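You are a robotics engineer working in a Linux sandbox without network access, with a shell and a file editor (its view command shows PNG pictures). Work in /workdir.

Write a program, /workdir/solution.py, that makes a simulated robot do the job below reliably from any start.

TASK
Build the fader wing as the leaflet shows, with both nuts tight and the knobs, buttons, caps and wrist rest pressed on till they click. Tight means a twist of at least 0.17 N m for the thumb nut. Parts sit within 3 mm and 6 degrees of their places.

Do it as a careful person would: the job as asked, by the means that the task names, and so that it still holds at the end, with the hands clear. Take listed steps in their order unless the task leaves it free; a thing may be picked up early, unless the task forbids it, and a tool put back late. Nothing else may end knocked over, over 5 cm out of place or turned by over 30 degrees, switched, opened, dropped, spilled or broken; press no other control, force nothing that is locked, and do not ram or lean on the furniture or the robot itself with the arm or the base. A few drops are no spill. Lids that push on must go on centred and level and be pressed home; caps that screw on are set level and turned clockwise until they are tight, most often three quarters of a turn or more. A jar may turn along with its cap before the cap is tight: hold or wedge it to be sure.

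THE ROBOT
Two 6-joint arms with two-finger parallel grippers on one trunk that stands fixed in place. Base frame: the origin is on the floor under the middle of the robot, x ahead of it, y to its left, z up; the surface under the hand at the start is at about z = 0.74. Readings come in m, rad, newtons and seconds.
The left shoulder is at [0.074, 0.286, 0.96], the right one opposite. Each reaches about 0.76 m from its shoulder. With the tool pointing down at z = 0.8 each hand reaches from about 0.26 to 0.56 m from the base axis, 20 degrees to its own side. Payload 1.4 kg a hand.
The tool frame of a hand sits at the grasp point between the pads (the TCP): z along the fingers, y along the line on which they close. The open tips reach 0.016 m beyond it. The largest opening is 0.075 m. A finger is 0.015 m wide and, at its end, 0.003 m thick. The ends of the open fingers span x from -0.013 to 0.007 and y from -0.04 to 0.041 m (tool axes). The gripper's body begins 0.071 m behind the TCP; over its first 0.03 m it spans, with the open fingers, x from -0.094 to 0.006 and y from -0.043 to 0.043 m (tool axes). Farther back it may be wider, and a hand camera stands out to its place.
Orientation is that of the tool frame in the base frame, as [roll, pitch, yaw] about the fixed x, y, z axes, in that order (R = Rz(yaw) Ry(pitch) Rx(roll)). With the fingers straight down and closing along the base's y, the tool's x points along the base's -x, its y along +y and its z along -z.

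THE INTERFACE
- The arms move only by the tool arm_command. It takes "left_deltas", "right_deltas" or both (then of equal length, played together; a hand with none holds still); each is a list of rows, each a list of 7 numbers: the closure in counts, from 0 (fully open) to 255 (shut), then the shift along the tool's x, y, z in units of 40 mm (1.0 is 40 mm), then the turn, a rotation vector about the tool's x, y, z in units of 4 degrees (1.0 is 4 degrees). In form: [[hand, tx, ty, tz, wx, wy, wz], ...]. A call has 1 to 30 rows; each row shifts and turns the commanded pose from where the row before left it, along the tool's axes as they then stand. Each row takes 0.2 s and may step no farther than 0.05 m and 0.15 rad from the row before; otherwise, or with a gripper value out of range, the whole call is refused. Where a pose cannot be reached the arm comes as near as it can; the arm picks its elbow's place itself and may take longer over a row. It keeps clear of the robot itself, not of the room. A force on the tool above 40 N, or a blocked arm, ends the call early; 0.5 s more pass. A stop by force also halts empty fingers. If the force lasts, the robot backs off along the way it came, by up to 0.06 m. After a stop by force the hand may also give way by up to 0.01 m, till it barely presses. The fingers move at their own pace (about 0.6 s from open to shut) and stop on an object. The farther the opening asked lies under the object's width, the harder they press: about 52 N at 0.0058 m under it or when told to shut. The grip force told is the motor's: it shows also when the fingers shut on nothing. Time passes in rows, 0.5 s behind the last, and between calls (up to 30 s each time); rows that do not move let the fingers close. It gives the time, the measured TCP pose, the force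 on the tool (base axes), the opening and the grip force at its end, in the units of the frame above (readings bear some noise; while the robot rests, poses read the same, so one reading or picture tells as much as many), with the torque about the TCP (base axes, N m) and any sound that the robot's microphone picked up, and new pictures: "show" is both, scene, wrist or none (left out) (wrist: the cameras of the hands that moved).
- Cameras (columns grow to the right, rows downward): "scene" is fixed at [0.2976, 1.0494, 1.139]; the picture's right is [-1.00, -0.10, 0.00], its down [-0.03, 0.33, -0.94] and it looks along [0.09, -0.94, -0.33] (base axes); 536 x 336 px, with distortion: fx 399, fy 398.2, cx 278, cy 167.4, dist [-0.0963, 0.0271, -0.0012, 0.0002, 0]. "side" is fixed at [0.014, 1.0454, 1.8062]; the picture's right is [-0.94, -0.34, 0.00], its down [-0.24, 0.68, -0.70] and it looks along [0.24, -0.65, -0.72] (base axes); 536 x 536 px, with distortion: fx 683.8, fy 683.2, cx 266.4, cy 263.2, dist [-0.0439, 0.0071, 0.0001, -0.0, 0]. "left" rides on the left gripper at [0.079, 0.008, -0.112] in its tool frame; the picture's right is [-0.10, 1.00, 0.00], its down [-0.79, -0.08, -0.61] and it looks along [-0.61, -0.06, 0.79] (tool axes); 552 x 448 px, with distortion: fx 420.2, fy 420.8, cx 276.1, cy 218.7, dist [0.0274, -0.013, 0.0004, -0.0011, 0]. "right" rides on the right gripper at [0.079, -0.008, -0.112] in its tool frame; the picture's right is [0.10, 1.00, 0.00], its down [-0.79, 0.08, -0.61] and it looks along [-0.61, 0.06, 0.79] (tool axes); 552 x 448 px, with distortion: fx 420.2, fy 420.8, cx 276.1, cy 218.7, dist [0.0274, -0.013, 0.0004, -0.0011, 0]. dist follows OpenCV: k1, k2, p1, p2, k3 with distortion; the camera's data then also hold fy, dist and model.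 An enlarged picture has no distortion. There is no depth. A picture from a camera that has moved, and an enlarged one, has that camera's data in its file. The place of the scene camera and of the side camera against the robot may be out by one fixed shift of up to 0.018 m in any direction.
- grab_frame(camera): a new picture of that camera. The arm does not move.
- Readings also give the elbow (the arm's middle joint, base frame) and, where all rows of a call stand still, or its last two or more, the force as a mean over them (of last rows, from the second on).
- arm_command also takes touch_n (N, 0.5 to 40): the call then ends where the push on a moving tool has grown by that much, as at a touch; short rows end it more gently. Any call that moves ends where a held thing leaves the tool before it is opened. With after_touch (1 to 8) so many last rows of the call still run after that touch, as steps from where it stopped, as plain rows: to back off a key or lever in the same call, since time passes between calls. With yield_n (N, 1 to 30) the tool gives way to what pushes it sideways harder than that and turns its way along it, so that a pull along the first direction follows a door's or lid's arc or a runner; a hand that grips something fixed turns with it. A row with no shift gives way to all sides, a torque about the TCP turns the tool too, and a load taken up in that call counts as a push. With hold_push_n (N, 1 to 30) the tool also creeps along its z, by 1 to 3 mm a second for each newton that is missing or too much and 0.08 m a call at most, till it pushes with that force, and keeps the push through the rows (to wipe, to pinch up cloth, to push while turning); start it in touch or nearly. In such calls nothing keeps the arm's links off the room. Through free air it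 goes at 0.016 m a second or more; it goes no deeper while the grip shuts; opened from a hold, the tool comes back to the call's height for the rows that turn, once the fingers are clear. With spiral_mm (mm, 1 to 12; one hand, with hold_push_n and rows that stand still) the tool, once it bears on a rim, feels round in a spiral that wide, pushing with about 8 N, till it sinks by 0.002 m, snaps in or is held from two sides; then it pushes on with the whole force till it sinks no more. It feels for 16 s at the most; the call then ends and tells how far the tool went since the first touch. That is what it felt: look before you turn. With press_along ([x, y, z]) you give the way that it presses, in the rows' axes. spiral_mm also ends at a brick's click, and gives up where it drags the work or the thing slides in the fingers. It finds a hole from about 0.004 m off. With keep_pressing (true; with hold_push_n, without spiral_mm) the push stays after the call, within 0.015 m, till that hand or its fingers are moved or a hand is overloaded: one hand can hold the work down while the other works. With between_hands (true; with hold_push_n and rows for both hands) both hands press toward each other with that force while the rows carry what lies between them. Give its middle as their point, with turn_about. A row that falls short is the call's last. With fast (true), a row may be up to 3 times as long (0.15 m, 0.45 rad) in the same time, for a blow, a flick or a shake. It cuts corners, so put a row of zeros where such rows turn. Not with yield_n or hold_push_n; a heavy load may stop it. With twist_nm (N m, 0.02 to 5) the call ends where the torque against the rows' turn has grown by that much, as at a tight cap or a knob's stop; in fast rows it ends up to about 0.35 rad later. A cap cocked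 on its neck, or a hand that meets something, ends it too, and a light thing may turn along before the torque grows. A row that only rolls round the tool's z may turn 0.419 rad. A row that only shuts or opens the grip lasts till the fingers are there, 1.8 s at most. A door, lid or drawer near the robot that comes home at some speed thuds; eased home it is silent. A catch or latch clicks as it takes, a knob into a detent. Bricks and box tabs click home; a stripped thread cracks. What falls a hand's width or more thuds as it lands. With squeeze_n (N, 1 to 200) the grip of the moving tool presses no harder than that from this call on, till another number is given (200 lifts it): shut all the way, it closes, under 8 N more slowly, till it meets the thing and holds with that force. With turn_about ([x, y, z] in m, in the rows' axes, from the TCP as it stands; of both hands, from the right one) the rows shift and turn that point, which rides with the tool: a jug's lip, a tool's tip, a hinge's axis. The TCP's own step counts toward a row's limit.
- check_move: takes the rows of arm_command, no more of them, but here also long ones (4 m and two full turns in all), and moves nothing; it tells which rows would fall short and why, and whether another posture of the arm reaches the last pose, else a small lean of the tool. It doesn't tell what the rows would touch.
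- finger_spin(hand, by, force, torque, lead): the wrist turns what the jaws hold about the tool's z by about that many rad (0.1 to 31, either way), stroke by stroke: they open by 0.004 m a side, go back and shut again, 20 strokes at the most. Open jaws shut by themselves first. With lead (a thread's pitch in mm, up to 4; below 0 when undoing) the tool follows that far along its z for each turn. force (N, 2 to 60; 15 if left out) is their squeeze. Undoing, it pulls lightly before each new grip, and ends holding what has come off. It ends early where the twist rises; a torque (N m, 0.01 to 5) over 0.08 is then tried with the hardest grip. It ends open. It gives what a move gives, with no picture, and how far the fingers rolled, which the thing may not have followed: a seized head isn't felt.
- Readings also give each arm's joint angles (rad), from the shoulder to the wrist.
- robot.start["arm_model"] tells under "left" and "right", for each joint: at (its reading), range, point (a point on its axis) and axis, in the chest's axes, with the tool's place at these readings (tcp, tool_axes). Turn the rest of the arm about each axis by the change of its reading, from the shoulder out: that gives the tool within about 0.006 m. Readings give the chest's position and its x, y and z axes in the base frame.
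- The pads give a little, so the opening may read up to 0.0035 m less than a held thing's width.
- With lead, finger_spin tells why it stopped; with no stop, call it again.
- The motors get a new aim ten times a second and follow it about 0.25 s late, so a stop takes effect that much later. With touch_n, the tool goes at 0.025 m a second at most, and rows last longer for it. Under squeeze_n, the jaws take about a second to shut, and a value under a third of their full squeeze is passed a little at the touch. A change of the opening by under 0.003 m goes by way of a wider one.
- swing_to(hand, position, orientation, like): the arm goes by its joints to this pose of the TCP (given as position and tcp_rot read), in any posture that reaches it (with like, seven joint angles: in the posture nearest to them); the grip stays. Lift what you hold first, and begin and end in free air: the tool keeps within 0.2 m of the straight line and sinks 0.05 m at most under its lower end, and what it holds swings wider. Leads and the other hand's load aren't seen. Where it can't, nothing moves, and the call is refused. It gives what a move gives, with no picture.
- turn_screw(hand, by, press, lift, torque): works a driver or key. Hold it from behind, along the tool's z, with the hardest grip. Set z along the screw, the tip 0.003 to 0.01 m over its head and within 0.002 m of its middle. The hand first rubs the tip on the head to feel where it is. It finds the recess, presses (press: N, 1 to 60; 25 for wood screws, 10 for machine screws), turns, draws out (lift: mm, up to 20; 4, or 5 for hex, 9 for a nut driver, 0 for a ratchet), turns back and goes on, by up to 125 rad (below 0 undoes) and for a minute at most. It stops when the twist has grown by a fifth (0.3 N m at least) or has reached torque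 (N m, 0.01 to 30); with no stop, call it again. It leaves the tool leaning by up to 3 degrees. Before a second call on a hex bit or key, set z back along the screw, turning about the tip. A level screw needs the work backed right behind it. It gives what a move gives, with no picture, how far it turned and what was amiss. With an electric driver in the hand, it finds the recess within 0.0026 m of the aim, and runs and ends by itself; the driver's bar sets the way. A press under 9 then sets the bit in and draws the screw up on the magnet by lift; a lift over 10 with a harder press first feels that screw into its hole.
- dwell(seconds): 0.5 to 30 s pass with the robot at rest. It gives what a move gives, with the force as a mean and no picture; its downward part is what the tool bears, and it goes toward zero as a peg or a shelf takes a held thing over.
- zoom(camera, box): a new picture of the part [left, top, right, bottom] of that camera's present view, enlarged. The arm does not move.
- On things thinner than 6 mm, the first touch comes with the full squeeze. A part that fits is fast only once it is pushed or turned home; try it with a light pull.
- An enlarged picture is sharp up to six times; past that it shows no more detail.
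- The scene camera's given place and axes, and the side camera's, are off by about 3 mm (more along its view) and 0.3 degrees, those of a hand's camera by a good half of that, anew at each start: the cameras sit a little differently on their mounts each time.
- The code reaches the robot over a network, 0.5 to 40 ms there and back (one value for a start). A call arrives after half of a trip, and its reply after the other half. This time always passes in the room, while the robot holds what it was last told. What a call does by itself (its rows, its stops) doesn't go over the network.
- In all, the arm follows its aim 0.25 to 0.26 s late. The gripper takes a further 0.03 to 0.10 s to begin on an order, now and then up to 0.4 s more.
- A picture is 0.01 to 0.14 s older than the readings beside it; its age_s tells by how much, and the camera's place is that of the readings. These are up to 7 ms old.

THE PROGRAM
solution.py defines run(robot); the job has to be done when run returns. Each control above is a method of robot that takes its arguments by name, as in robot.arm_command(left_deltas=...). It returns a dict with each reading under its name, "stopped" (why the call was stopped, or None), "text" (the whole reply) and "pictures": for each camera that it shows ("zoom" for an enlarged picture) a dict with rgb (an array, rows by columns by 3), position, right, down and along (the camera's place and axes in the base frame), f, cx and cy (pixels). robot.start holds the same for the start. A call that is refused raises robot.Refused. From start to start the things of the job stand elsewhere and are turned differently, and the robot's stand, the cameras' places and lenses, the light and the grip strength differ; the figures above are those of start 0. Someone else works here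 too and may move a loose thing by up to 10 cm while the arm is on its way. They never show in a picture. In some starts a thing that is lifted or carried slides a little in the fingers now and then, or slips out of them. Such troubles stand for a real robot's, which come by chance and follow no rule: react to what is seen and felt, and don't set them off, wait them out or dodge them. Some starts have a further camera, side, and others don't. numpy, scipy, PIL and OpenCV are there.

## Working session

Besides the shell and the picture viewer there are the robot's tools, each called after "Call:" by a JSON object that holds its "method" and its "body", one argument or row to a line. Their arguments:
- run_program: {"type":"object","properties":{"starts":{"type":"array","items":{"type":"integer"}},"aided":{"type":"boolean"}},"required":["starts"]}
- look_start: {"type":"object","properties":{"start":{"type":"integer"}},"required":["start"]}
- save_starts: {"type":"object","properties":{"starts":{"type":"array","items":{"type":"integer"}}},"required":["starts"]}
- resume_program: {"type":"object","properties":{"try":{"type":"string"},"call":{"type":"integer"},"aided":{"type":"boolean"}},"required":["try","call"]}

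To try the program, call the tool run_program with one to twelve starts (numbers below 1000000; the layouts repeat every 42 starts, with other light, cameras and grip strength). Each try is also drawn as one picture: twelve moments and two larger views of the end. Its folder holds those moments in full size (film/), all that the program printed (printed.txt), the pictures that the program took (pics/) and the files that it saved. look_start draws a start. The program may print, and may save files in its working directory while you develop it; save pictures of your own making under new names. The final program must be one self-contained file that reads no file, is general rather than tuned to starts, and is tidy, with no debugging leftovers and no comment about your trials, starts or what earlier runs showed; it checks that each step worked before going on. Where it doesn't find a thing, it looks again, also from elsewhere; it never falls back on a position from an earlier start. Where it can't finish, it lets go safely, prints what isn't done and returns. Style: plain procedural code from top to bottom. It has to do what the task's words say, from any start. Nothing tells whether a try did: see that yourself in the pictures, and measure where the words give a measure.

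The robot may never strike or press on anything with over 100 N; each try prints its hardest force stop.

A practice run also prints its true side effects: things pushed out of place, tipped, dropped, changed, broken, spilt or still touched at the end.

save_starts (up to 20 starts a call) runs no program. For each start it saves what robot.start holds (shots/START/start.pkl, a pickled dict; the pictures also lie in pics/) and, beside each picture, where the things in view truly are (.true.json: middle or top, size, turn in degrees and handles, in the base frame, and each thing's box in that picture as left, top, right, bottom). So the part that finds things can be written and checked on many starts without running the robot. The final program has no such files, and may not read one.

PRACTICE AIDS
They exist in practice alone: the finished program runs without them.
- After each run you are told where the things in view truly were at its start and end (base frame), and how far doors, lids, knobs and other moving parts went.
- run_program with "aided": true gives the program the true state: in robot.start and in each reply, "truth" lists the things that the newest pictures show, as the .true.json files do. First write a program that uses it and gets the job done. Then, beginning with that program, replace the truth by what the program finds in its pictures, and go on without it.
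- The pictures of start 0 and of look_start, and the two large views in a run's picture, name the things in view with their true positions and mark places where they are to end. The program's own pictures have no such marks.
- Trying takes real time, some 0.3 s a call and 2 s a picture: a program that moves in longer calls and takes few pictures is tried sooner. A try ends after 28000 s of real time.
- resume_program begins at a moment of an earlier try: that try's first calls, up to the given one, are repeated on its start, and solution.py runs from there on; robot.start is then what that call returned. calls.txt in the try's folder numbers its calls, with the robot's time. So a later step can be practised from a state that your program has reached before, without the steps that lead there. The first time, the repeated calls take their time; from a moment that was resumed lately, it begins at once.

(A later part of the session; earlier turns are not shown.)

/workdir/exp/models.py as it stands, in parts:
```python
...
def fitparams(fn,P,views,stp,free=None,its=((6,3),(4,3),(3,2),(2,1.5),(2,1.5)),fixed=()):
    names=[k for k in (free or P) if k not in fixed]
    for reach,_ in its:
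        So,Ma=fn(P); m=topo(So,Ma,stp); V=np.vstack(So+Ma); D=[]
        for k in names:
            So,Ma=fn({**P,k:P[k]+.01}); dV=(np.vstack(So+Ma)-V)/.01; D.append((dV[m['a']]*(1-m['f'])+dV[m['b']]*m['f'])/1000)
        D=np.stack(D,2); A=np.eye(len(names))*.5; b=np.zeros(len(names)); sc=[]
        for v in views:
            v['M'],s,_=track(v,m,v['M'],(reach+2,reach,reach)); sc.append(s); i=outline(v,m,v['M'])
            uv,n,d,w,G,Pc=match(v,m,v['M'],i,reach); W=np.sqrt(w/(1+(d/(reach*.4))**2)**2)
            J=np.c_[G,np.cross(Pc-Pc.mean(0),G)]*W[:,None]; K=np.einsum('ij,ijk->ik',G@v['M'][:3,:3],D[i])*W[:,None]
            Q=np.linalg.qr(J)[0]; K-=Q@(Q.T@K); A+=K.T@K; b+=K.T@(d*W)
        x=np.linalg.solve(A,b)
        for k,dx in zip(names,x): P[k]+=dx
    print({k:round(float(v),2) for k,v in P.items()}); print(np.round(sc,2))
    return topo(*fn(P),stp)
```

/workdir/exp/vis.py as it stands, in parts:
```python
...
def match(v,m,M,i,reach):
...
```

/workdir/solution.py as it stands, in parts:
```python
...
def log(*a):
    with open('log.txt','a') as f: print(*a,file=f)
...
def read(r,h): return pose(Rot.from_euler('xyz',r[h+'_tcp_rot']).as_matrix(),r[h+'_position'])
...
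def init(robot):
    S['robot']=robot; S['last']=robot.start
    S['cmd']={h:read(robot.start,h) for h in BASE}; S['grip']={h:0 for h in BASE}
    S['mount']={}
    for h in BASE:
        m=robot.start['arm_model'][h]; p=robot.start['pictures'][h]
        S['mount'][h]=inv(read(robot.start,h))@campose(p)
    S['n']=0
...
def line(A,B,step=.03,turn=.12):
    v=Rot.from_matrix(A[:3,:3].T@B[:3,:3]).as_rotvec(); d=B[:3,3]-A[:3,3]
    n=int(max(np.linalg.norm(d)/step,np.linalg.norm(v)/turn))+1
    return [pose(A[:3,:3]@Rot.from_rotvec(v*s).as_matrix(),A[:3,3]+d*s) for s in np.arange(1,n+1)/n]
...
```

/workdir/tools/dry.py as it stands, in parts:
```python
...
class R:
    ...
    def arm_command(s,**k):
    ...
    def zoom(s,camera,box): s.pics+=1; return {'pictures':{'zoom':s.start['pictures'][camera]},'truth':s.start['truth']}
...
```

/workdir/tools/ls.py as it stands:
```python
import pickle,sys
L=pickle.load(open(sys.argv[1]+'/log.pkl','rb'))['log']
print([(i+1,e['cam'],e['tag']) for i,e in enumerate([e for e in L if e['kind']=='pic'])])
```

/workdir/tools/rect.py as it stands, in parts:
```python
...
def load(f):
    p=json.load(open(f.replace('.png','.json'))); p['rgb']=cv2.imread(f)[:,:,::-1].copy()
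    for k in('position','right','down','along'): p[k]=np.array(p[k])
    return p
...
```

```bash
mkdir -p /workdir/src /workdir/dev && cd /workdir && cat > src/a_head.py <<'EOF'
"""Builds the fader wing with two soft arms and their hand cameras.

Poses are 4 x 4 matrices in the base frame, in metres; the shapes of things are given in millimetres.
"""
import itertools

import cv2
import numpy as np
from scipy.optimize import least_squares
from scipy.spatial import ConvexHull
from scipy.spatial.transform import Rotation

MM = 0.001
DEGREE = np.pi / 180
X, Y, Z = np.eye(3)
inv = np.linalg.inv
norm = np.linalg.norm


# ---------------------------------------------------------------- geometry

def pose(rotation=np.eye(3), position=(0, 0, 0)):
    result = np.eye(4)
    result[:3, :3], result[:3, 3] = rotation, position
    return result


def turn(vector):
    return cv2.Rodrigues(np.asarray(vector, float))[0]


def turn_vector(rotation):
    return Rotation.from_matrix(rotation).as_rotvec()


def unit(vectors):
    return vectors / (norm(vectors, axis=-1, keepdims=True) + 1e-12)


def carry(frame, points):
    return points @ frame[:3, :3].T + frame[:3, 3]


def shifted(frame, shift):
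    return pose(frame[:3, :3], frame[:3, 3] + shift)


def turned(frame, vector, pivot):
    rotation = turn(vector)
    return pose(rotation, pivot - rotation @ pivot) @ frame


def difference(first, second):
    """The shift and the turn that lead from one pose to another."""
    return second[:3, 3] - first[:3, 3], turn_vector(second[:3, :3] @ first[:3, :3].T)


def straight(first, second, step, angle=0.1):
    """Evenly spaced poses after the first, up to the second."""
    shift, vector = difference(first, second)
    count = int(max(norm(shift) / step, norm(vector) / angle)) + 1
    return [pose(turn(vector * share) @ first[:3, :3], first[:3, 3] + shift * share)
            for share in np.arange(1, count + 1) / count]


def heading(vector):
    return np.arctan2(vector[1], vector[0])


def pointing_down(yaw, pitch=0.0, roll=0.0):
    """Tool axes with the camera looking toward yaw; pitch lowers the camera's side of the hand."""
    return turn(Z * yaw) @ turn(Y * (np.pi - pitch)) @ turn(X * roll)


EOF
cat > src/c_arm.py <<'EOF'
# ---------------------------------------------------------------- the arms

SHOULDER, UPPER_ARM, FOREARM, WRIST = 0.02, 0.264, np.hypot(0.245, 0.06), 0.0739
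FOREARM_BEND = np.arctan2(0.06, 0.245)
WRIST_TO_TCP = np.array([0.044, 0.0, 0.1663])
JOINT_LOW = np.array([-2.5, -1.45, 0.42, -1.49, -1.48, -2.02])
JOINT_HIGH = np.array([2.5, 2.0, 2.9, 1.49, 1.48, 2.02])
LINK_WEIGHTS = 9.81 * np.array([0.0, 1.3, 1.0, 0.45, 0.4, 0.7])
STIFFNESS = np.array([80.0, 80.0, 80.0, 10.0, 10.0, 10.0])   # N m per rad that a motor trails its aim
FLEX = np.array([0.0, 1.7, 1.5, 11.0, 6.0, 0.0]) * 1e-3      # rad per N m that the readings miss
PLAY = np.array([0.45, 0.05, 0.05, 0.1, 0.1, 0.07])          # share of a motor's lead that is lost in its gear
FRICTION = np.array([7.0, 18.0, 18.0, 13.0, 11.0, 12.0]) * 1e-3  # rad of lead at which a joint begins to move


def chain(joints):
    """Points on the joint axes, these axes and the tool's pose, from the arm's foot."""
    swing = turn(Z * joints[0])
    pitches = np.cumsum(joints[1:4]) - [0, FOREARM_BEND, 0]
    links = np.c_[np.sin(pitches), np.zeros(3), np.cos(pitches)] * [[UPPER_ARM], [FOREARM], [WRIST]]
    points = np.cumsum([0 * X, SHOULDER * X, *links, 0 * X], axis=0) @ swing.T
    wrist = swing @ turn(Y * pitches[2])
    axes = wrist @ turn(X * joints[4]) @ turn(Z * joints[5])
    return (points, np.array([Z, *[swing[:, 1]] * 3, wrist[:, 0], axes[:, 2]]),
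            pose(axes, points[5] + axes @ WRIST_TO_TCP))


def solve_chain(tool):
    """The joint angles that give a tool pose, from the arm's foot, with the elbow up."""
    wrist = tool[:3, 3] - tool[:3, :3] @ WRIST_TO_TCP
    swing = heading(wrist)
    axes = turn(-Z * swing) @ tool[:3, :3]
    pitch = np.arctan2(axes[0, 2], axes[2, 2]) % (2 * np.pi)
    out, up = norm(wrist[:2]) - SHOULDER - WRIST * np.sin(pitch), wrist[2] - WRIST * np.cos(pitch)
    elbow = np.arccos(np.clip((out ** 2 + up ** 2 - UPPER_ARM ** 2 - FOREARM ** 2) / (2 * UPPER_ARM * FOREARM), -1, 1))
    lean = np.arctan2(out, up) - np.arctan2(FOREARM * np.sin(elbow), UPPER_ARM + FOREARM * np.cos(elbow))
    return np.array([swing, lean, elbow + FOREARM_BEND, pitch - lean - elbow - FOREARM_BEND,
                     -np.arcsin(np.clip(axes[1, 2], -1, 1)), np.arctan2(axes[1, 0], axes[1, 1])])


def sag(joints):
    """How far the arm's own weight bends each joint."""
    points, axes, tool = chain(joints)
    middles = np.vstack([(points[:4] + points[1:5]) / 2, points[5] + [[0, 0, 0.02], [0.015, 0, 0.08]] @ tool[:3, :3].T])
    levers = ((middles[None] - points[:, None]) * np.cross(-Z, axes)[:, None]).sum(2)
    return FLEX * (np.triu(levers) @ LINK_WEIGHTS)


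def read_pose(reply, side):
    return pose(Rotation.from_euler("xyz", reply[side + "_tcp_rot"]).as_matrix(), reply[side + "_position"])


def camera_pose(picture):
    axes = Rotation.from_matrix(np.c_[picture["right"], picture["down"], picture["along"]])
    return pose(axes.as_matrix(), picture["position"])


def new_arm(robot, side):
    start = robot.start
    mount = inv(read_pose(start, side)) @ camera_pose(start["pictures"][side])
    foot = np.add(start["chest position"], np.multiply(start["arm_model"][side]["point"][0], [1, 1, 0]))
    arm = {"robot": robot, "side": side, "foot": foot, "lens": start["pictures"][side], "read_mount": mount,
           "mount": mount, "true_foot": foot, "offsets": np.zeros(6), "sightings": [],
           "ahead": FRICTION.copy(), "behind": -FRICTION, "closure": 0, "load": None}
    take_reply(arm, start)
    arm["aim"] = arm["joints"]
    return arm


def take_reply(arm, reply):
    side = arm["side"]
    arm["joints"] = solve_chain(shifted(read_pose(reply, side), -arm["foot"]))
    arm["width"] = reply[side + "_gripper_width"]
    arm["reply"] = reply
    if reply.get("stopped"):
        arm["aim"] = arm["joints"]


def lost_motion(arm):
    lead = arm["aim"] - arm["joints"] - (arm["ahead"] + arm["behind"]) / 2
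    return PLAY * np.clip(lead, -1.3 * FRICTION, 1.3 * FRICTION)


def true_pose(arm, joints):
    return shifted(chain(joints + arm["offsets"] + sag(joints))[2], arm["true_foot"])


def tool_pose(arm):
    """Where the tool truly is."""
    return true_pose(arm, arm["joints"] - lost_motion(arm))


def joints_for(arm, tool):
    joints = solve_chain(shifted(tool, -arm["true_foot"])) - arm["offsets"]
    return joints - sag(joints)


def reach_margin(arm, tool):
    joints = joints_for(arm, tool)
    return min((joints - JOINT_LOW).min(), (JOINT_HIGH - joints).min())


def send(arm, aims, **options):
    """Aims the motors at these joint angles in turn. Tells whether the call ran to its end."""
    corners = [chain(aim)[2] for aim in [arm["aim"], *aims]]
    poses = corners[:1] + [tool for pair in zip(corners, corners[1:]) for tool in straight(*pair, 0.048, 0.145)]
    steps = [inv(first) @ second for first, second in zip(poses, poses[1:])]
    rows = [[arm["closure"], *(step[:3, 3] / 0.04).tolist(), *(turn_vector(step[:3, :3]) / (4 * DEGREE)).tolist()]
            for step in steps]
    arm["aim"] = aims[-1]
    arm["heard"] = ""
    for first in range(0, len(rows), 30):
        reply = arm["robot"].arm_command(**{arm["side"] + "_deltas": rows[first:first + 30]}, **options)
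        take_reply(arm, reply)
        arm["heard"] += reply["text"]
        if reply["stopped"]:
            return False
    return True


def drive(arm, goals, free=True, **options):
    """Leads each joint through the goals by as much as its friction takes; in free air that lead is measured anew."""
    last = arm["joints"] - lost_motion(arm)
    lead, way, aims = arm["aim"] - arm["joints"], np.zeros(6), []
    for goal in goals:
        moving = np.abs(goal - last) > 0.0005
        way, last = np.where(moving, np.sign(goal - last), way), np.where(moving, goal, last)
        lead = np.select([way > 0, way < 0], [arm["ahead"], arm["behind"]], np.clip(lead, arm["behind"], arm["ahead"]))
        aims.append(last + lead + PLAY * (lead - (arm["ahead"] + arm["behind"]) / 2))
    done = send(arm, aims + aims[-1:] * 2, **options)
    if done and free:
        change = (arm["aim"] - arm["joints"] - lead) * np.abs(way)
        middle = (arm["ahead"] + arm["behind"]) / 2 + 0.5 * change
        half = np.clip((arm["ahead"] - arm["behind"]) / 2 + 0.5 * change * way, 0.3 * FRICTION, 2.5 * FRICTION)
        arm["ahead"], arm["behind"] = middle + half, middle - half
    return done


def glide(arm, goal, step=0.01, free=True, **options):
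    """Moves the tool on a straight line."""
    return drive(arm, [joints_for(arm, tool) for tool in straight(tool_pose(arm), goal, step)], free, **options)


def home_in(arm, goal, tolerance=0.4 * MM):
    """Moves the tool through free air until it rests at the goal."""
    for _ in range(6):
        shift, vector = difference(tool_pose(arm), goal)
        note("home_in", shift * 1000, vector * 1000, arm["ahead"] * 1000, arm["behind"] * 1000, level=2)
        if max(norm(shift), 0.06 * norm(vector)) < tolerance or not glide(arm, goal):
            break


def set_opening(arm, width, squeeze=200):
    arm["closure"] = int(np.clip(255 * (1 - width / 0.075), 0, 255))
    send(arm, [arm["aim"]] * 4, squeeze_n=squeeze)


EOF
cat > src/d_vision.py <<'EOF'
# ---------------------------------------------------------------- fitting shapes to pictures

def project(view, points):
    seen = carry(inv(view["camera"]), points)
    return seen[..., :2] / np.maximum(seen[..., 2:], 0.005) * view["f"] + view["centre"]


def rays(view, pixels):
    flat = (np.asarray(pixels, float) - view["centre"]) / view["f"]
    return unit(np.concatenate([flat, np.ones_like(flat[..., :1])], axis=-1) @ view["camera"][:3, :3].T)


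def on_level(view, pixels, height):
    """Where the sight lines through these pixels meet a level plane."""
    ray, eye = rays(view, pixels), view["camera"][:3, 3]
    return eye + ray * (height - eye[2]) / np.minimum(ray[..., 2:], -0.05)


def silhouette(view, solids, frame):
    mask = np.zeros(view["rgb"].shape[:2], np.uint8)
    for solid in solids:
        cv2.fillConvexPoly(mask, cv2.convexHull(project(view, carry(frame, solid * MM)).astype(np.int32)), 1)
    return mask > 0


def in_view(view, points, border=4):
    pixels = project(view, points)
    inside = ((pixels > border) & (pixels < np.array(view["rgb"].shape[1::-1]) - border - 1)).all(1)
    columns, rows = (pixels * inside[:, None]).astype(int).T
    return inside & ~view["covered"][rows, columns]


def look(arm, point=None, span=None):
    """A picture from the arm's camera: its whole view, or enlarged to show span metres around a point."""
    lens = arm["lens"]
    size = np.array(lens["rgb"].shape[1::-1])
    middle, half = size / 2, size / 2
    if point is not None:
        seen = carry(inv(tool_pose(arm) @ arm["mount"]), point)
        half = half * np.clip(lens["f"] * span / seen[2] / size[1], 1 / 6, 1)
        middle = np.clip(seen[:2] / seen[2] * lens["f"] + [lens["cx"], lens["cy"]], half, size - half)
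    corners = np.clip(np.r_[middle - half, middle + half], 0, np.r_[size, size])
    picture = arm["robot"].zoom(camera=arm["side"], box=corners.tolist())["pictures"]["zoom"]
    joints = solve_chain(shifted(camera_pose(picture) @ inv(arm["read_mount"]), -arm["foot"])) - lost_motion(arm)
    tool = true_pose(arm, joints)
    view = {"rgb": picture["rgb"], "f": picture["f"], "centre": np.array([picture["cx"], picture["cy"]]),
            "joints": joints, "tool": tool, "camera": tool @ arm["mount"]}
    view["covered"] = silhouette(view, finger_solids(arm["width"] / MM, 1.5), tool)
    keep_view(arm, view)  #dev
    return view


def hidden(shape, eye, points):
    """Which of these points the shape's own solids hide from the eye."""
    normals = shape["planes"][:, :3].T
    slope = unit(eye - points).astype(np.float32) @ normals
    slope[np.abs(slope) < 1e-7] = 1e-7
    meet = -(points.astype(np.float32) @ normals + shape["planes"][:, 3] + 0.05 * MM) / slope
    enter = np.maximum.reduceat(np.where(slope < 0, meet, 0), shape["first_planes"], axis=1)
    leave = np.minimum.reduceat(np.where(slope > 0, meet, 9), shape["first_planes"], axis=1)
    return (np.maximum(enter, 0.4 * MM) < leave).any(1)


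def outline(view, shape, frame, count=300):
    """Points on the edges that a shape shows in a view, and the edges' directions, in the shape's frame."""
    eye = carry(inv(frame), view["camera"][:3, 3])
    facing = ((eye - shape["ends"][:, :1]) * shape["sides"]).sum(2) > 0
    edges = np.flatnonzero((facing[:, 0] != facing[:, 1]) | (facing[:, 0] & shape["sharp"]))
    starts, ends = shape["ends"][edges].transpose(1, 0, 2)
    lengths = norm(unit(starts - eye) - unit(ends - eye), axis=1) * view["f"] + 1e-9
    along = np.cumsum(lengths)
    marks = np.arange(0.5, along[-1], 3.0)
    edge = np.searchsorted(along, marks)
    ways = (starts - ends)[edge]
    points = ends[edge] + ways * ((along[edge] - marks) / lengths[edge])[:, None]
    chosen = np.flatnonzero(in_view(view, carry(frame, points)))
    chosen = chosen[::len(chosen) // count + 1]
    chosen = chosen[~hidden(shape, eye, points[chosen])]
    view["dev_edge"] = (edges[edge][chosen], ((along[edge] - marks) / lengths[edge])[chosen])  #dev
    return points[chosen], unit(ways[chosen])


def find_edges(view, points, ways, reach):
    """Looks across each expected edge: the way across, the pixels to the edge found and its weight."""
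    if "smooth" not in view:
        view["smooth"] = cv2.GaussianBlur(view["rgb"].astype(np.float32), (0, 0), 0.7)
    pixels = project(view, points)
    along = unit(project(view, points + 0.1 * MM * ways) - pixels)
    across = along[:, ::-1] * [1, -1]
    steps = np.arange(-reach - 1.5, reach + 1.6, 0.5)
    spots = pixels[:, None] + steps[:, None] * across[:, None]
    profile = sum(cv2.remap(view["smooth"], (spots + aside * along[:, None]).astype(np.float32), None,
                            cv2.INTER_LINEAR, borderMode=cv2.BORDER_REPLICATE) for aside in (-1.5, 0, 1.5)) / 3
    contrast = norm(profile[:, 4:] - profile[:, :-4], axis=2) / (profile.mean((1, 2)) + 25)[:, None]
    peaks = (contrast[:, 1:-1] >= contrast[:, 2:]) & (contrast[:, 1:-1] > np.maximum(contrast[:, :-2], 0.06))
    best = (peaks * np.sqrt(contrast[:, 1:-1]) * np.exp(-(steps[3:-3] / reach) ** 2)).argmax(1)
    rows = np.arange(len(best))
    before, top, after = (contrast[rows, best + k] for k in range(3))
    weights = peaks[rows, best] * np.minimum(top / 0.25, 1)
    gaps = steps[best + 3] + 0.25 * (before - after) / (before - 2 * top + after - 1e-9)
    return across, np.where(weights > 0, gaps, 0), weights


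def pixel_rates(view, points, across):
    """How many pixels each point moves across its edge for a metre of shift."""
    seen = carry(inv(view["camera"]), points)
    rates = np.c_[across, -(across * seen[:, :2]).sum(1) / seen[:, 2]] * (view["f"] / seen[:, 2:])
    return rates @ view["camera"][:3, :3].T


def track(view, shape, guess, reach, slack=(0.02, 0.02, 0.02, 0.1, 0.1, 0.1), count=300):
    """Moves a shape until its edges lie on the picture's, from up to reach metres off.

    slack tells how far the guess may be out, along and about the base axes.
    Gives the pose and the share of the edges that were found there.
    """
    frame = guess
    pixels = np.clip(reach * view["f"] / norm(guess[:3, 3] - view["camera"][:3, 3]), 3, 40)
    for stage, width in enumerate(np.r_[np.geomspace(pixels, 2.5, int(3 * np.log(pixels / 2.5)) + 2), 2.5]):
        if stage % 2 == 0:
            samples, ways = outline(view, shape, frame, count)
        if len(samples) < 12:
            return guess, 0.0
        points = carry(frame, samples)
        across, gaps, weights = find_edges(view, points, ways @ frame[:3, :3].T, width)
        rates = pixel_rates(view, points, across)
        rates = np.c_[rates, np.cross(points - frame[:3, 3], rates)]
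        hold, drift, step = (width / np.array(slack)) ** 2, np.r_[difference(guess, frame)], np.zeros(6)
        for share in (1, 0.6, 0.35, 0.25):
            trust = weights / (1 + ((gaps - rates @ step) / (width * share)) ** 2) ** 2
            step = np.linalg.solve(rates.T * trust @ rates + np.diag(hold), rates.T @ (trust * gaps) - hold * drift)
        frame = shifted(turned(frame, step[3:], frame[:3, 3]), step[:3])
    return frame, np.mean((weights > 0) & (np.abs(gaps - rates @ step) < 1.2))


def edge_maps(image):
    """For eight directions, how strongly each pixel lies on an edge across that direction."""
    level = np.log(cv2.GaussianBlur(image.astype(np.float32), (0, 0), 0.5) + 25)
    right, down = cv2.Sobel(level, -1, 1, 0) / 4, cv2.Sobel(level, -1, 0, 1) / 4
    slopes = [norm(right * np.cos(angle) + down * np.sin(angle), axis=2) for angle in np.arange(8) * np.pi / 8]
    return [cv2.GaussianBlur(np.clip((slopes[k] - slopes[k - 4]) / 0.3, -0.3, 1).astype(np.float32), (0, 0), 1)
            for k in range(8)]


def slide(view, shape, guesses, reach):
    """Slides each guess over the picture, as a turn of the camera would. Gives the matches, the best first."""
    radius = int(reach * view["f"] / norm(guesses[0][:3, 3] - view["camera"][:3, 3]) / 2)
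    small = cv2.resize(view["rgb"], None, fx=0.5, fy=0.5, interpolation=cv2.INTER_AREA)
    maps = [np.pad(layer, radius) for layer in edge_maps(small)]
    matches = []
    for guess in guesses:
        samples, ways = outline(view, shape, guess, 600)
        pixels = project(view, carry(guess, samples))
        along = project(view, carry(guess, samples + 0.1 * MM * ways)) - pixels
        layers = np.round(np.arctan2(-along[:, 0], along[:, 1]) / np.pi * 8).astype(int) % 8
        votes = np.zeros((2 * radius + 1,) * 2, np.float32)
        for (column, row), layer in zip((pixels / 2).astype(int), layers):
            votes += maps[layer][row:row + len(votes), column:column + len(votes)]
        down, right = 2 * (np.array(np.unravel_index(votes.argmax(), votes.shape)) - radius) / view["f"]
        matches.append((votes.max() / (len(samples) + 30),
                        turned(guess, view["camera"][:3, :3] @ [-down, right, 0], view["camera"][:3, 3])))
    return [frame for _, frame in sorted(matches, key=lambda match: -match[0])]


EOF
cat > src/b_shapes.py <<'EOF'
# ---------------------------------------------------------------- shapes, as sets of convex solids

CHANNELS = (54, 18, -18, -54)


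def block(xs, ys, zs):
    return np.array(list(itertools.product(xs, ys, zs)), float)


def post(x, y, half, zs):
    return block((x - half, x + half), (y - half, y + half), zs)


def lathe(profile, x=0.0, y=0.0, sides=24):
    angles = np.arange(sides) * 2 * np.pi / sides
    return np.vstack([np.c_[x + radius * np.cos(angles), y + radius * np.sin(angles), np.full(sides, z)]
                      for radius, z in profile])


def rounded(corners, radius):
    angles = np.radians([0, 30, 60, 90])
    ball = np.array([[np.cos(a) * np.cos(b), np.sin(a) * np.cos(b), np.sin(b)] for a in angles for b in angles])
    return np.vstack([corner + np.sign(corner - corners.mean(0)) * radius * (ball - 1) for corner in corners])


def patch(xs, ys, z):
    """A rectangle drawn on a surface that faces up."""
    return block(xs, ys, [z])[[0, 2, 3, 1]]


def make_shape(solids, marks=()):
    """Lists the edges and the faces of convex solids, and the edges of flat marks drawn on them."""
    ends, sides, planes = [], [], []
    index, base = [], 0  #dev
    for solid in solids:
        hull = ConvexHull(solid)
        planes.append(np.unique(hull.equations.round(5), axis=0) * [1, 1, 1, MM])
        for k in range(3):
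            normals = np.stack([hull.equations[:, :3], hull.equations[hull.neighbors[:, k], :3]], axis=1)
            real = (hull.neighbors[:, k] > np.arange(len(normals))) & (normals.prod(1).sum(1) < 0.9999)
            ends.append(solid[hull.simplices[real][:, [k - 1, k - 2]]])
            sides.append(normals[real])
            index.append(hull.simplices[real][:, [k - 1, k - 2]] + base)  #dev
        base += len(solid)  #dev
    for mark in marks:
        ends.append(np.stack([mark, np.roll(mark, 1, axis=0)], axis=1))
        sides.append(np.broadcast_to(unit(np.cross(mark[1] - mark[0], mark[2] - mark[1])), ends[-1].shape))
        index.append(np.c_[np.arange(len(mark)), np.roll(np.arange(len(mark)), 1)] + base); base += len(mark)  #dev
    sides = np.vstack(sides)
    return {"solids": solids, "ends": np.vstack(ends) * MM, "sides": sides, "sharp": np.isin(sides.prod(1).sum(1) // 0.75, (-2, -1, 0)) | (sides.prod(1).sum(1) > 0.9999),
            "index": np.vstack(index),  #dev
            "planes": np.vstack(planes).astype(np.float32), "first_planes": np.cumsum([0, *map(len, planes[:-1])])}


def finger_solids(opening, margin=0.0):
    """The two fingers and their slides, in the tool's frame."""
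    solids = [block((-95, 7 + margin), (-43 - margin, 43 + margin), (-90, -57 + margin))]
    sections = ((-5, 2, 16 + margin), (-28, 6.5, -8), (-48, 17, -30), (-95, 27, -51), (-95, 28, -68))
    for side in (1, -1):
        rings = [block((heel - margin, 7 + margin), side * (opening / 2 + np.array([-margin, thick + margin])), [z])
                 for heel, thick, z in sections]
        solids += [np.vstack(pair) for pair in zip(rings, rings[1:])]
    return solids


def chassis_solids():
    solids = [block((-90.3, 119.2), (-106.7, 106.7), (0, 8.9)), block((-88.8, 116.6), (-79.8, 79.8), (8.9, 10.7)),
              block((-125, -95.8), (-106.7, 106.7), (0, 20.3)), block((-95.8, -90.3), (-106.7, 106.7), (0, 32.5)),
              block((119.2, 125), (-106.7, 106.7), (0, 32.5))]
    for side in (1, -1):
        solids += [rounded(block((-125, 125), (106.7 * side, 119.2 * side), (0, 35.5)), 3.4),
                   lathe([(6.55, 8.9), (6.55, 33.3)], -20, 90 * side, 6),
                   lathe([(2.9, 33.3), (2.9, 50.7), (1.5, 52)], -20, 90 * side, 12),
                   lathe([(2.9, 20.3), (2.9, 28.9), (1.5, 30.4)], -111.2, 60 * side, 12)]
    for y in CHANNELS:
        solids += [block((-89.4, 28.2), (y + 8.3 * side, y + 11.3 * side), (10.7, 16.2)) for side in (1, -1)]
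        solids += [block(xs, (y - 11.3, y + 11.3), (10.7, 16.2)) for xs in ((-89.4, -86.4), (25.2, 28.2))]
        solids += [post(63, y, 4.8, (10.7, 36.4)), post(63, y, 2.4, (36.4, 43)), post(99, y, 6.2, (10.7, 27.1)),
                   lathe([(3.9, 27.1), (3.9, 35.5)], 99, y, 12), lathe([(2.9, 35.5), (2.9, 46.8), (1.5, 48.3)], 99, y, 12)]
    return solids


CHASSIS = make_shape(chassis_solids(), [patch((1.7, 22), (y - 6.2, y + 6.2), 10.8) for y in CHANNELS])


EOF
cat > dev/hooks.py <<'EOF'
import pickle as _pk, time as _tm, os as _os
np.set_printoptions(precision=1,suppress=True,linewidth=220)
DEV=dict(n=0,t=0,truth=None,tag='',f=None)
def note(*a,level=1):
    s=' '.join('%.3f'%x if isinstance(x,float) else str(x) for x in a)
    with open('log.txt','a') as f: print(('' if level==1 else '    .. ')+'[%d]'%DEV['n'],s,file=f)
def keep(kind,**d):
    with open('log.pkl','ab') as f: _pk.dump(dict(kind=kind,n=DEV['n'],tag=DEV['tag'],**d),f)
def keep_view(arm,view):
    view['n']=DEV['n']; view['width']=arm['width']; view['side']=arm['side']
    keep('view',view={k:v for k,v in view.items() if k not in('rgb','covered')},truth=DEV['truth'])
class Recorder:
    def __init__(s,r): s.r=r; s.start=r.start; s.Refused=r.Refused; DEV['truth']=r.start.get('truth')
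    def __getattr__(s,name):
        def call(**k):
            r=getattr(s.r,name)(**k); DEV['n']+=1
            if r.get('truth') is not None: DEV['truth']=r['truth']
            if name not in('zoom','grab_frame'):
                keep('call',name=name,args={a:b for a,b in k.items() if 'deltas' not in a},r={a:b for a,b in r.items() if a not in('pictures','truth')})
                odd={a:b for a,b in r.items() if not a.startswith(('left_','right_','chest','time_s','text','pictures','truth')) and b}
                if odd: note('!!',name,odd)
            return r
        return call
def things(name): return [t for t in DEV['truth'] if name in t['name']]
EOF
cat > dev/off.py <<'EOF'
# offline helpers: exec(open('/workdir/dev/off.py').read())
import os
os.environ['OMP_NUM_THREADS']=os.environ['OPENBLAS_NUM_THREADS']='1'
import glob,pickle,sys,time,json
for _f in sorted(glob.glob('/workdir/src/*.py'))+['/workdir/dev/hooks.py']: exec(compile(open(_f).read(),_f,'exec'))
def note(*a,level=1):
    if level<=VERB: print(*['%.3f'%x if isinstance(x,float) else x for x in a])
def keep(*a,**k): pass
VERB=0
def rundir(r): return r if '/' in str(r) else sorted(glob.glob('/workdir/runs/%s*'%r))[0]
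def records(r):
    out=[]
    with open(rundir(r)+'/log.pkl','rb') as f:
        while True:
            try: out.append(pickle.load(f))
            except (EOFError,pickle.UnpicklingError): return out
def load_view(r,e):
    v=dict(e['view']); v['rgb']=cv2.imread(rundir(r)+'/pics/%03d_zoom.png'%e['n'])[:,:,::-1].copy(); v['tag']=e['tag']; v['truth']=e['truth']
    v['covered']=silhouette(v,finger_solids(v['width']/MM,1.5),v['tool']); return v
def views(r,tag=''): return [load_view(r,e) for e in records(r) if e['kind']=='view' and tag in e['tag']]
def draw(v,items=(),sc=1,text='',gamma=.75):
    im=cv2.resize((255*(v['rgb'][:,:,::-1]/255.)**gamma).astype(np.uint8),None,fx=sc,fy=sc,interpolation=cv2.INTER_CUBIC if sc>=1 else cv2.INTER_AREA)
    for shape,T in items:
        P,W=outline(v,shape,T,1500)
        if not len(P): continue
        P=carry(T,P); a,g,w=find_edges(v,P,W@T[:3,:3].T,2)
        for u,dd,ww in zip(project(v,P),g,w): cv2.circle(im,tuple(((u+.5)*sc*16-8).astype(int)),8,(0,255,255) if ww>0 and abs(dd)<1.2 else (255,0,255),-1,cv2.LINE_AA,4)
    cv2.putText(im,'%s %s'%(v.get('n',''),text),(3,13),cv2.FONT_HERSHEY_SIMPLEX,.45,(0,255,255),1)
    return im
def mont(ims,cols,out='a'):
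    h=max(i.shape[0] for i in ims);w=max(i.shape[1] for i in ims)
    M=np.zeros((-(-len(ims)//cols)*h,cols*w,3),np.uint8)
    for k,i in enumerate(ims): M[k//cols*h:k//cols*h+i.shape[0],k%cols*w:k%cols*w+i.shape[1]]=i if i.ndim==3 else i[...,None]
    cv2.imwrite('/workdir/view/%s.png'%out,M)
def fitparams(fn,P,V,fixed=(),reaches=(8,6,4,3,2.5,2.5),slack=(.02,.02,.02,.1,.1,.1),hold=.5):
    names=[k for k in P if k not in fixed]
    for reach in reaches:
        So,Ma=fn(P); m=make_shape(So,Ma); V0=np.vstack(list(So)+list(Ma)); D=[]
        for k in names:
            So,Ma=fn({**P,k:P[k]+.01}); D.append((np.vstack(list(So)+list(Ma))-V0)/.01*MM)
        D=np.stack(D,2); A=np.eye(len(names))*hold*reach**2; b=np.zeros(len(names)); sc=[]
        for v in V:
            d=norm(v['T'][:3,3]-v['camera'][:3,3])/v['f']
            v['T'],s=track(v,m,v['T'],(reach+2)*d,slack,1000); sc.append(s); T=v['T']
            Q,W=outline(v,m,T,2000); e,f=v['dev_edge']; Q=carry(T,Q)
            a,g,w=find_edges(v,Q,W@T[:3,:3].T,reach); G=pixel_rates(v,Q,a); W=np.sqrt(w/(1+(g/(reach*.4))**2)**2)
            Dp=D[m['index'][e,0]]*f[:,None,None]+D[m['index'][e,1]]*(1-f[:,None,None])
            J=np.c_[G,np.cross(Q-Q.mean(0),G)]*W[:,None]; K=np.einsum('ij,ijk->ik',G@T[:3,:3],Dp)*W[:,None]
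            K-=J@np.linalg.lstsq(J,K,rcond=1e-4)[0]; A+=K.T@K; b+=K.T@(g*W)
        for k,dx in zip(names,np.linalg.solve(A,b)): P[k]+=dx
    print({k:round(float(v),2) for k,v in P.items()}); print([round(float(s),2) for s in sc])
    return make_shape(*fn(P))
EOF
cat > tools/build.sh <<'EOF'
#!/bin/bash
# build.sh [extra files...]  -> dev build;  build.sh final -> stripped build
cd /workdir
if [ "$1" = final ]; then cat src/*.py | grep -v '#dev$' | grep -v '^\s*note(' > solution.py; else cat src/*.py dev/hooks.py "$@" > solution.py; fi
python -m py_compile solution.py && wc -l solution.py
EOF
chmod +x tools/build.sh; python -c "
import json
for t in json.load(open('shots/0/pics/000_side.true.json'))['things']: print({k:v for k,v in t.items() if k not in('box',)})
"
```

```text
{'name': 'fader wing chassis', 'centre': [0.39, 0.18, 0.775], 'size': [0.238, 0.25, 0.052], 'yaw': -90.0, 'tilt': 0, 'foot_top_z': [0.749, 0.801]}
{'name': 'face plate', 'centre': [0.425, 0.45, 0.758], 'size': [0.212, 0.219, 0.019], 'yaw': -90.0, 'tilt': 0, 'foot_top_z': [0.749, 0.768]}
{'name': 'motor fader', 'centre': [0.475, 0.005, 0.768], 'size': [0.016, 0.11, 0.037], 'yaw': -88.0, 'tilt': 0, 'foot_top_z': [0.749, 0.786]}
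{'name': 'motor fader', 'centre': [0.465, -0.279, 0.759], 'size': [0.016, 0.11, 0.037], 'yaw': 71.0, 'tilt': 0, 'foot_top_z': [0.74, 0.777]}
{'name': 'motor fader', 'centre': [0.579, -0.201, 0.759], 'size': [0.016, 0.11, 0.037], 'yaw': -175.0, 'tilt': 0, 'foot_top_z': [0.74, 0.777]}
{'name': 'motor fader', 'centre': [0.474, -0.147, 0.768], 'size': [0.016, 0.11, 0.037], 'yaw': 93.0, 'tilt': 0, 'foot_top_z': [0.749, 0.786]}
{'name': 'wrist rest', 'centre': [0.238, 0.448, 0.759], 'size': [0.2, 0.026, 0.021], 'yaw': 88.0, 'tilt': 0, 'foot_top_z': [0.749, 0.77]}
{'name': 'fader cap', 'centre': [0.203, -0.089, 0.747], 'size': [0.013, 0.024, 0.014], 'yaw': 30.0, 'tilt': 0, 'foot_top_z': [0.74, 0.754]}
{'name': 'mute button', 'centre': [0.377, -0.288, 0.746], 'size': [0.016, 0.016, 0.013], 'yaw': 91.0, 'tilt': 0, 'foot_top_z': [0.74, 0.753]}
{'name': 'green knob', 'centre': [0.542, 0.066, 0.758], 'size': [0.017, 0.016, 0.019], 'yaw': 139.0, 'tilt': 0, 'foot_top_z': [0.749, 0.768]}
{'name': 'fader cap', 'centre': [0.486, -0.195, 0.756], 'size': [0.013, 0.024, 0.014], 'yaw': -175.0, 'tilt': 0, 'foot_top_z': [0.749, 0.763]}
{'name': 'mute button', 'centre': [0.204, 0.151, 0.746], 'size': [0.016, 0.016, 0.013], 'yaw': 92.0, 'tilt': 0, 'foot_top_z': [0.74, 0.753]}
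{'name': 'red knob', 'centre': [0.199, -0.188, 0.749], 'size': [0.017, 0.016, 0.019], 'yaw': 101.0, 'tilt': 0, 'foot_top_z': [0.74, 0.759]}
{'name': 'fader cap', 'centre': [0.375, -0.105, 0.756], 'size': [0.013, 0.024, 0.014], 'yaw': -82.0, 'tilt': 0, 'foot_top_z': [0.749, 0.763]}
{'name': 'mute button', 'centre': [0.535, -0.057, 0.755], 'size': [0.016, 0.016, 0.013], 'yaw': 6.0, 'tilt': 0, 'foot_top_z': [0.749, 0.762]}
{'name': 'blue knob', 'centre': [0.204, 0.043, 0.749], 'size': [0.017, 0.016, 0.019], 'yaw': 126.0, 'tilt': 0, 'foot_top_z': [0.74, 0.759]}
```

```bash
cd /workdir && cat >> dev/off.py <<'EOF'
def oldviews(r,tag=''):
    L=pickle.load(open(rundir(r)+'/log.pkl','rb')); out=[]
    for e in L['log']:
        if e['kind']=='pic' and tag in e['tag'] and e['cam'] in('left','right') and 'dist' not in e['p']:
            p=e['p'];h=e['cam'];C=camera_pose(p);T=C@inv(inv(read_pose(L['start'],h))@camera_pose(L['start']['pictures'][h]))
            v=dict(rgb=p['rgb'],f=p['f'],centre=np.array([p['cx'],p['cy']]),camera=C,tool=T,tag=e['tag'],n=e['n'],truth=L['start']['truth'])
            v['covered']=silhouette(v,finger_solids(e['r'][h+'_gripper_width']/MM,2),T); out.append(v)
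    return out
EOF
cat > /tmp/a.py <<'EOF'
exec(open('/workdir/dev/off.py').read())
P=dict(x0=-55,x1=37,w=8,h=23,tx=55,tw=8,th=2,mx=46,mr=6.5,mz=19,pr=4,pz=23,sx0=-42,sx1=34,sw=1.3,lx=-5,l1=4.5,w1=1.2,z1=27,l2=3,w2=.8,z2=37)
def fn(P):
    globals().update({'_'+k:v for k,v in P.items()})
    return [block((_x0,_x1),(-_w,_w),(0,_h)),block((_x1,_tx),(-_tw,_tw),(0,_th)),lathe([(_mr,_th),(_mr,_mz)],_mx,0),lathe([(_pr,_mz),(_pr,_pz)],_mx,0),
     block((_lx-_l1,_lx+_l1),(-_w1,_w1),(_h,_z1)),block((_lx-_l2,_lx+_l2),(-_w2,_w2),(_z1,_z2))],[patch((_sx0,_sx1),(-_sw,_sw),_h+.1)]
m=make_shape(*fn(P)); V=[]
for r in('008_start11','008_start19'):
  for v in oldviews(r,'motor fader 0'):
    t=[t for t in v['truth'] if 'motor' in t['name'] and t['yaw']==float(v['tag'].split()[-1])][0]
    t0=time.time()
    G=[pose(turn(Z*(t['yaw']+90+d)*DEGREE),[*t['centre'][:2],t['foot_top_z'][0]]) for d in(-4,0,4)]
    v['T'],s=track(v,m,slide(v,m,G,.03)[0],.004); print(round(s,2),round(time.time()-t0,2)); V.append(v)
m=fitparams(fn,P,V,fixed=('x0','tx'),reaches=(12,10,8,6,4,3,2.5,2.5))
mont([draw(v,[(m,v['T'])]) for v in V[:6]],3)
EOF
python /tmp/a.py
```

```text
0.77 0.04
0.58 0.04
0.63 0.04
0.64 0.03
0.7 0.03
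0.76 0.03
0.73 0.03
0.62 0.03
{'x0': -55.0, 'x1': 36.32, 'w': 7.66, 'h': 22.11, 'tx': 55.0, 'tw': 7.78, 'th': 0.06, 'mx': 45.34, 'mr': 6.82, 'mz': 18.77, 'pr': 4.47, 'pz': 23.18, 'sx0': -42.05, 'sx1': 33.5, 'sw': 1.32, 'lx': -5.72, 'l1': 4.41, 'w1': 1.19, 'z1': 26.92, 'l2': 4.36, 'w2': 0.23, 'z2': 35.26}
[0.79, 0.62, 0.78, 0.74, 0.75, 0.77, 0.69, 0.7]
```

View /workdir/view/a.png

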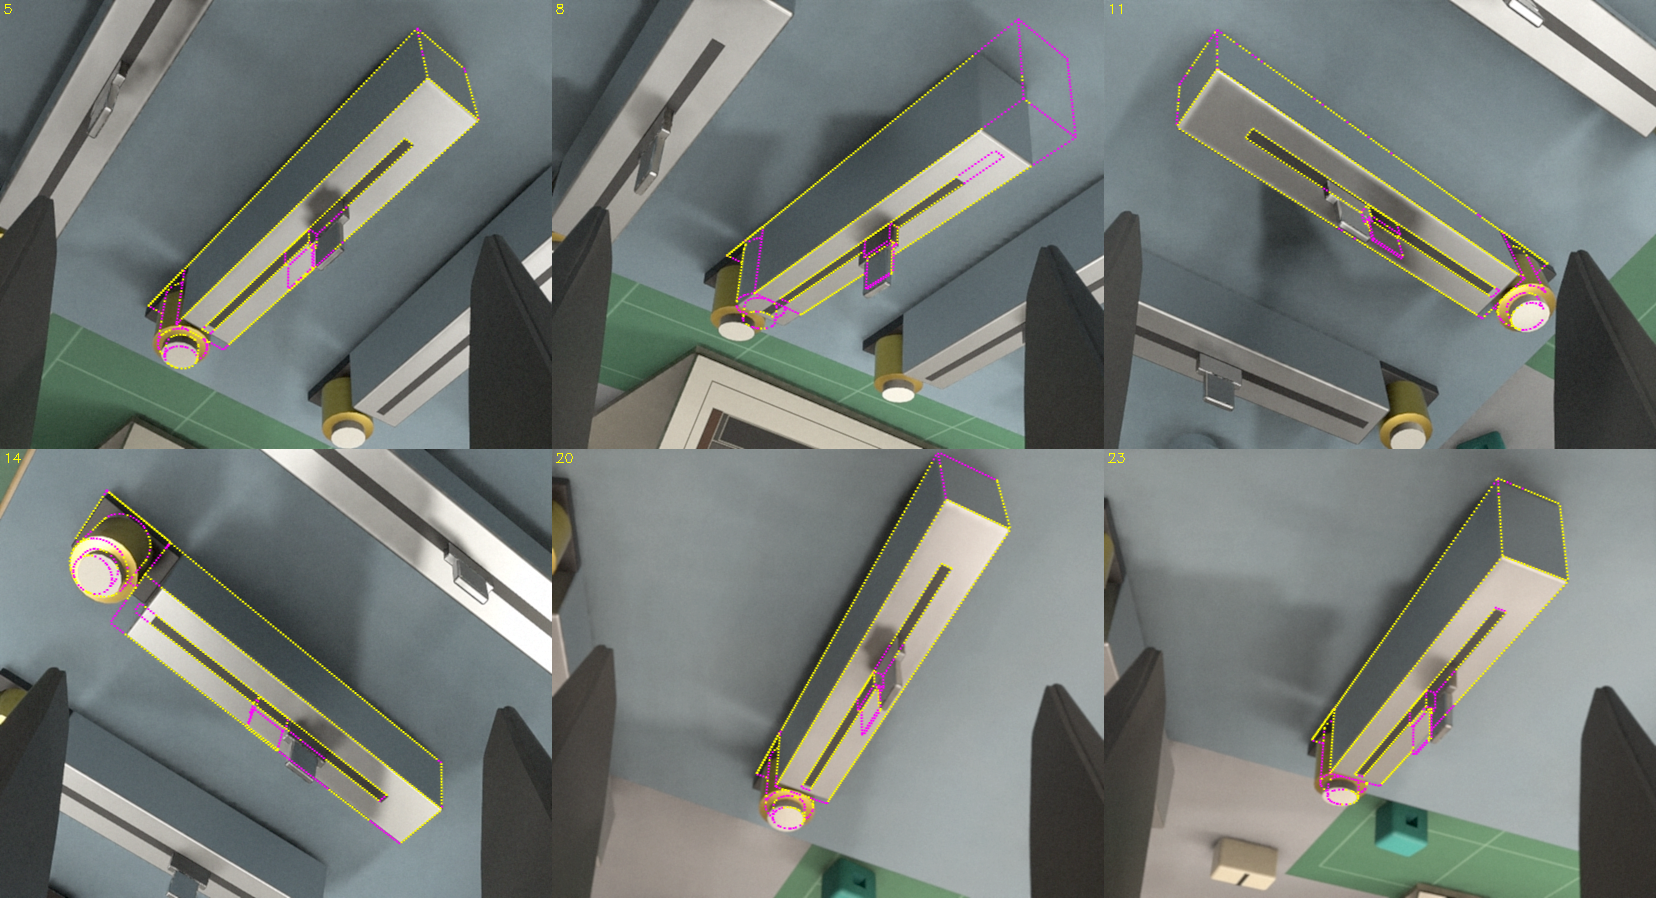

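```bash
cd /workdir && sed -i 's/^P=dict.*/P=dict(x0=-55,x1=34,w=7.9,h=22.4,tx=55,tw=7.9,th=3,mx=46,mr=7,mz=19.5,pr=4.6,pz=22.5,sx0=-42,sx1=30.5,sw=1.35,lx=-12,l1=5,w1=1.2,z1=27,l2=3.5,w2=1,z2=37)/' /tmp/a.py && sed -i 's/V\[:6\]\],3)/[V[i] for i in(0,2,3,6)]],2)/; s/\[(m,v\[.T.\])\])/[(m,v["T"])],1.5)/' /tmp/a.py && python /tmp/a.py | tail -2
```

```text
{'x0': -55.0, 'x1': 33.12, 'w': 7.67, 'h': 21.49, 'tx': 55.0, 'tw': 7.74, 'th': 3.83, 'mx': 45.56, 'mr': 7.89, 'mz': 17.73, 'pr': 5.04, 'pz': 21.15, 'sx0': -42.1, 'sx1': 30.55, 'sw': 1.33, 'lx': -14.4, 'l1': 4.58, 'w1': 1.12, 'z1': 26.6, 'l2': 3.72, 'w2': 0.08, 'z2': 35.34}
[0.92, 0.88, 0.87, 0.89, 0.88, 0.91, 0.78, 0.88]
```

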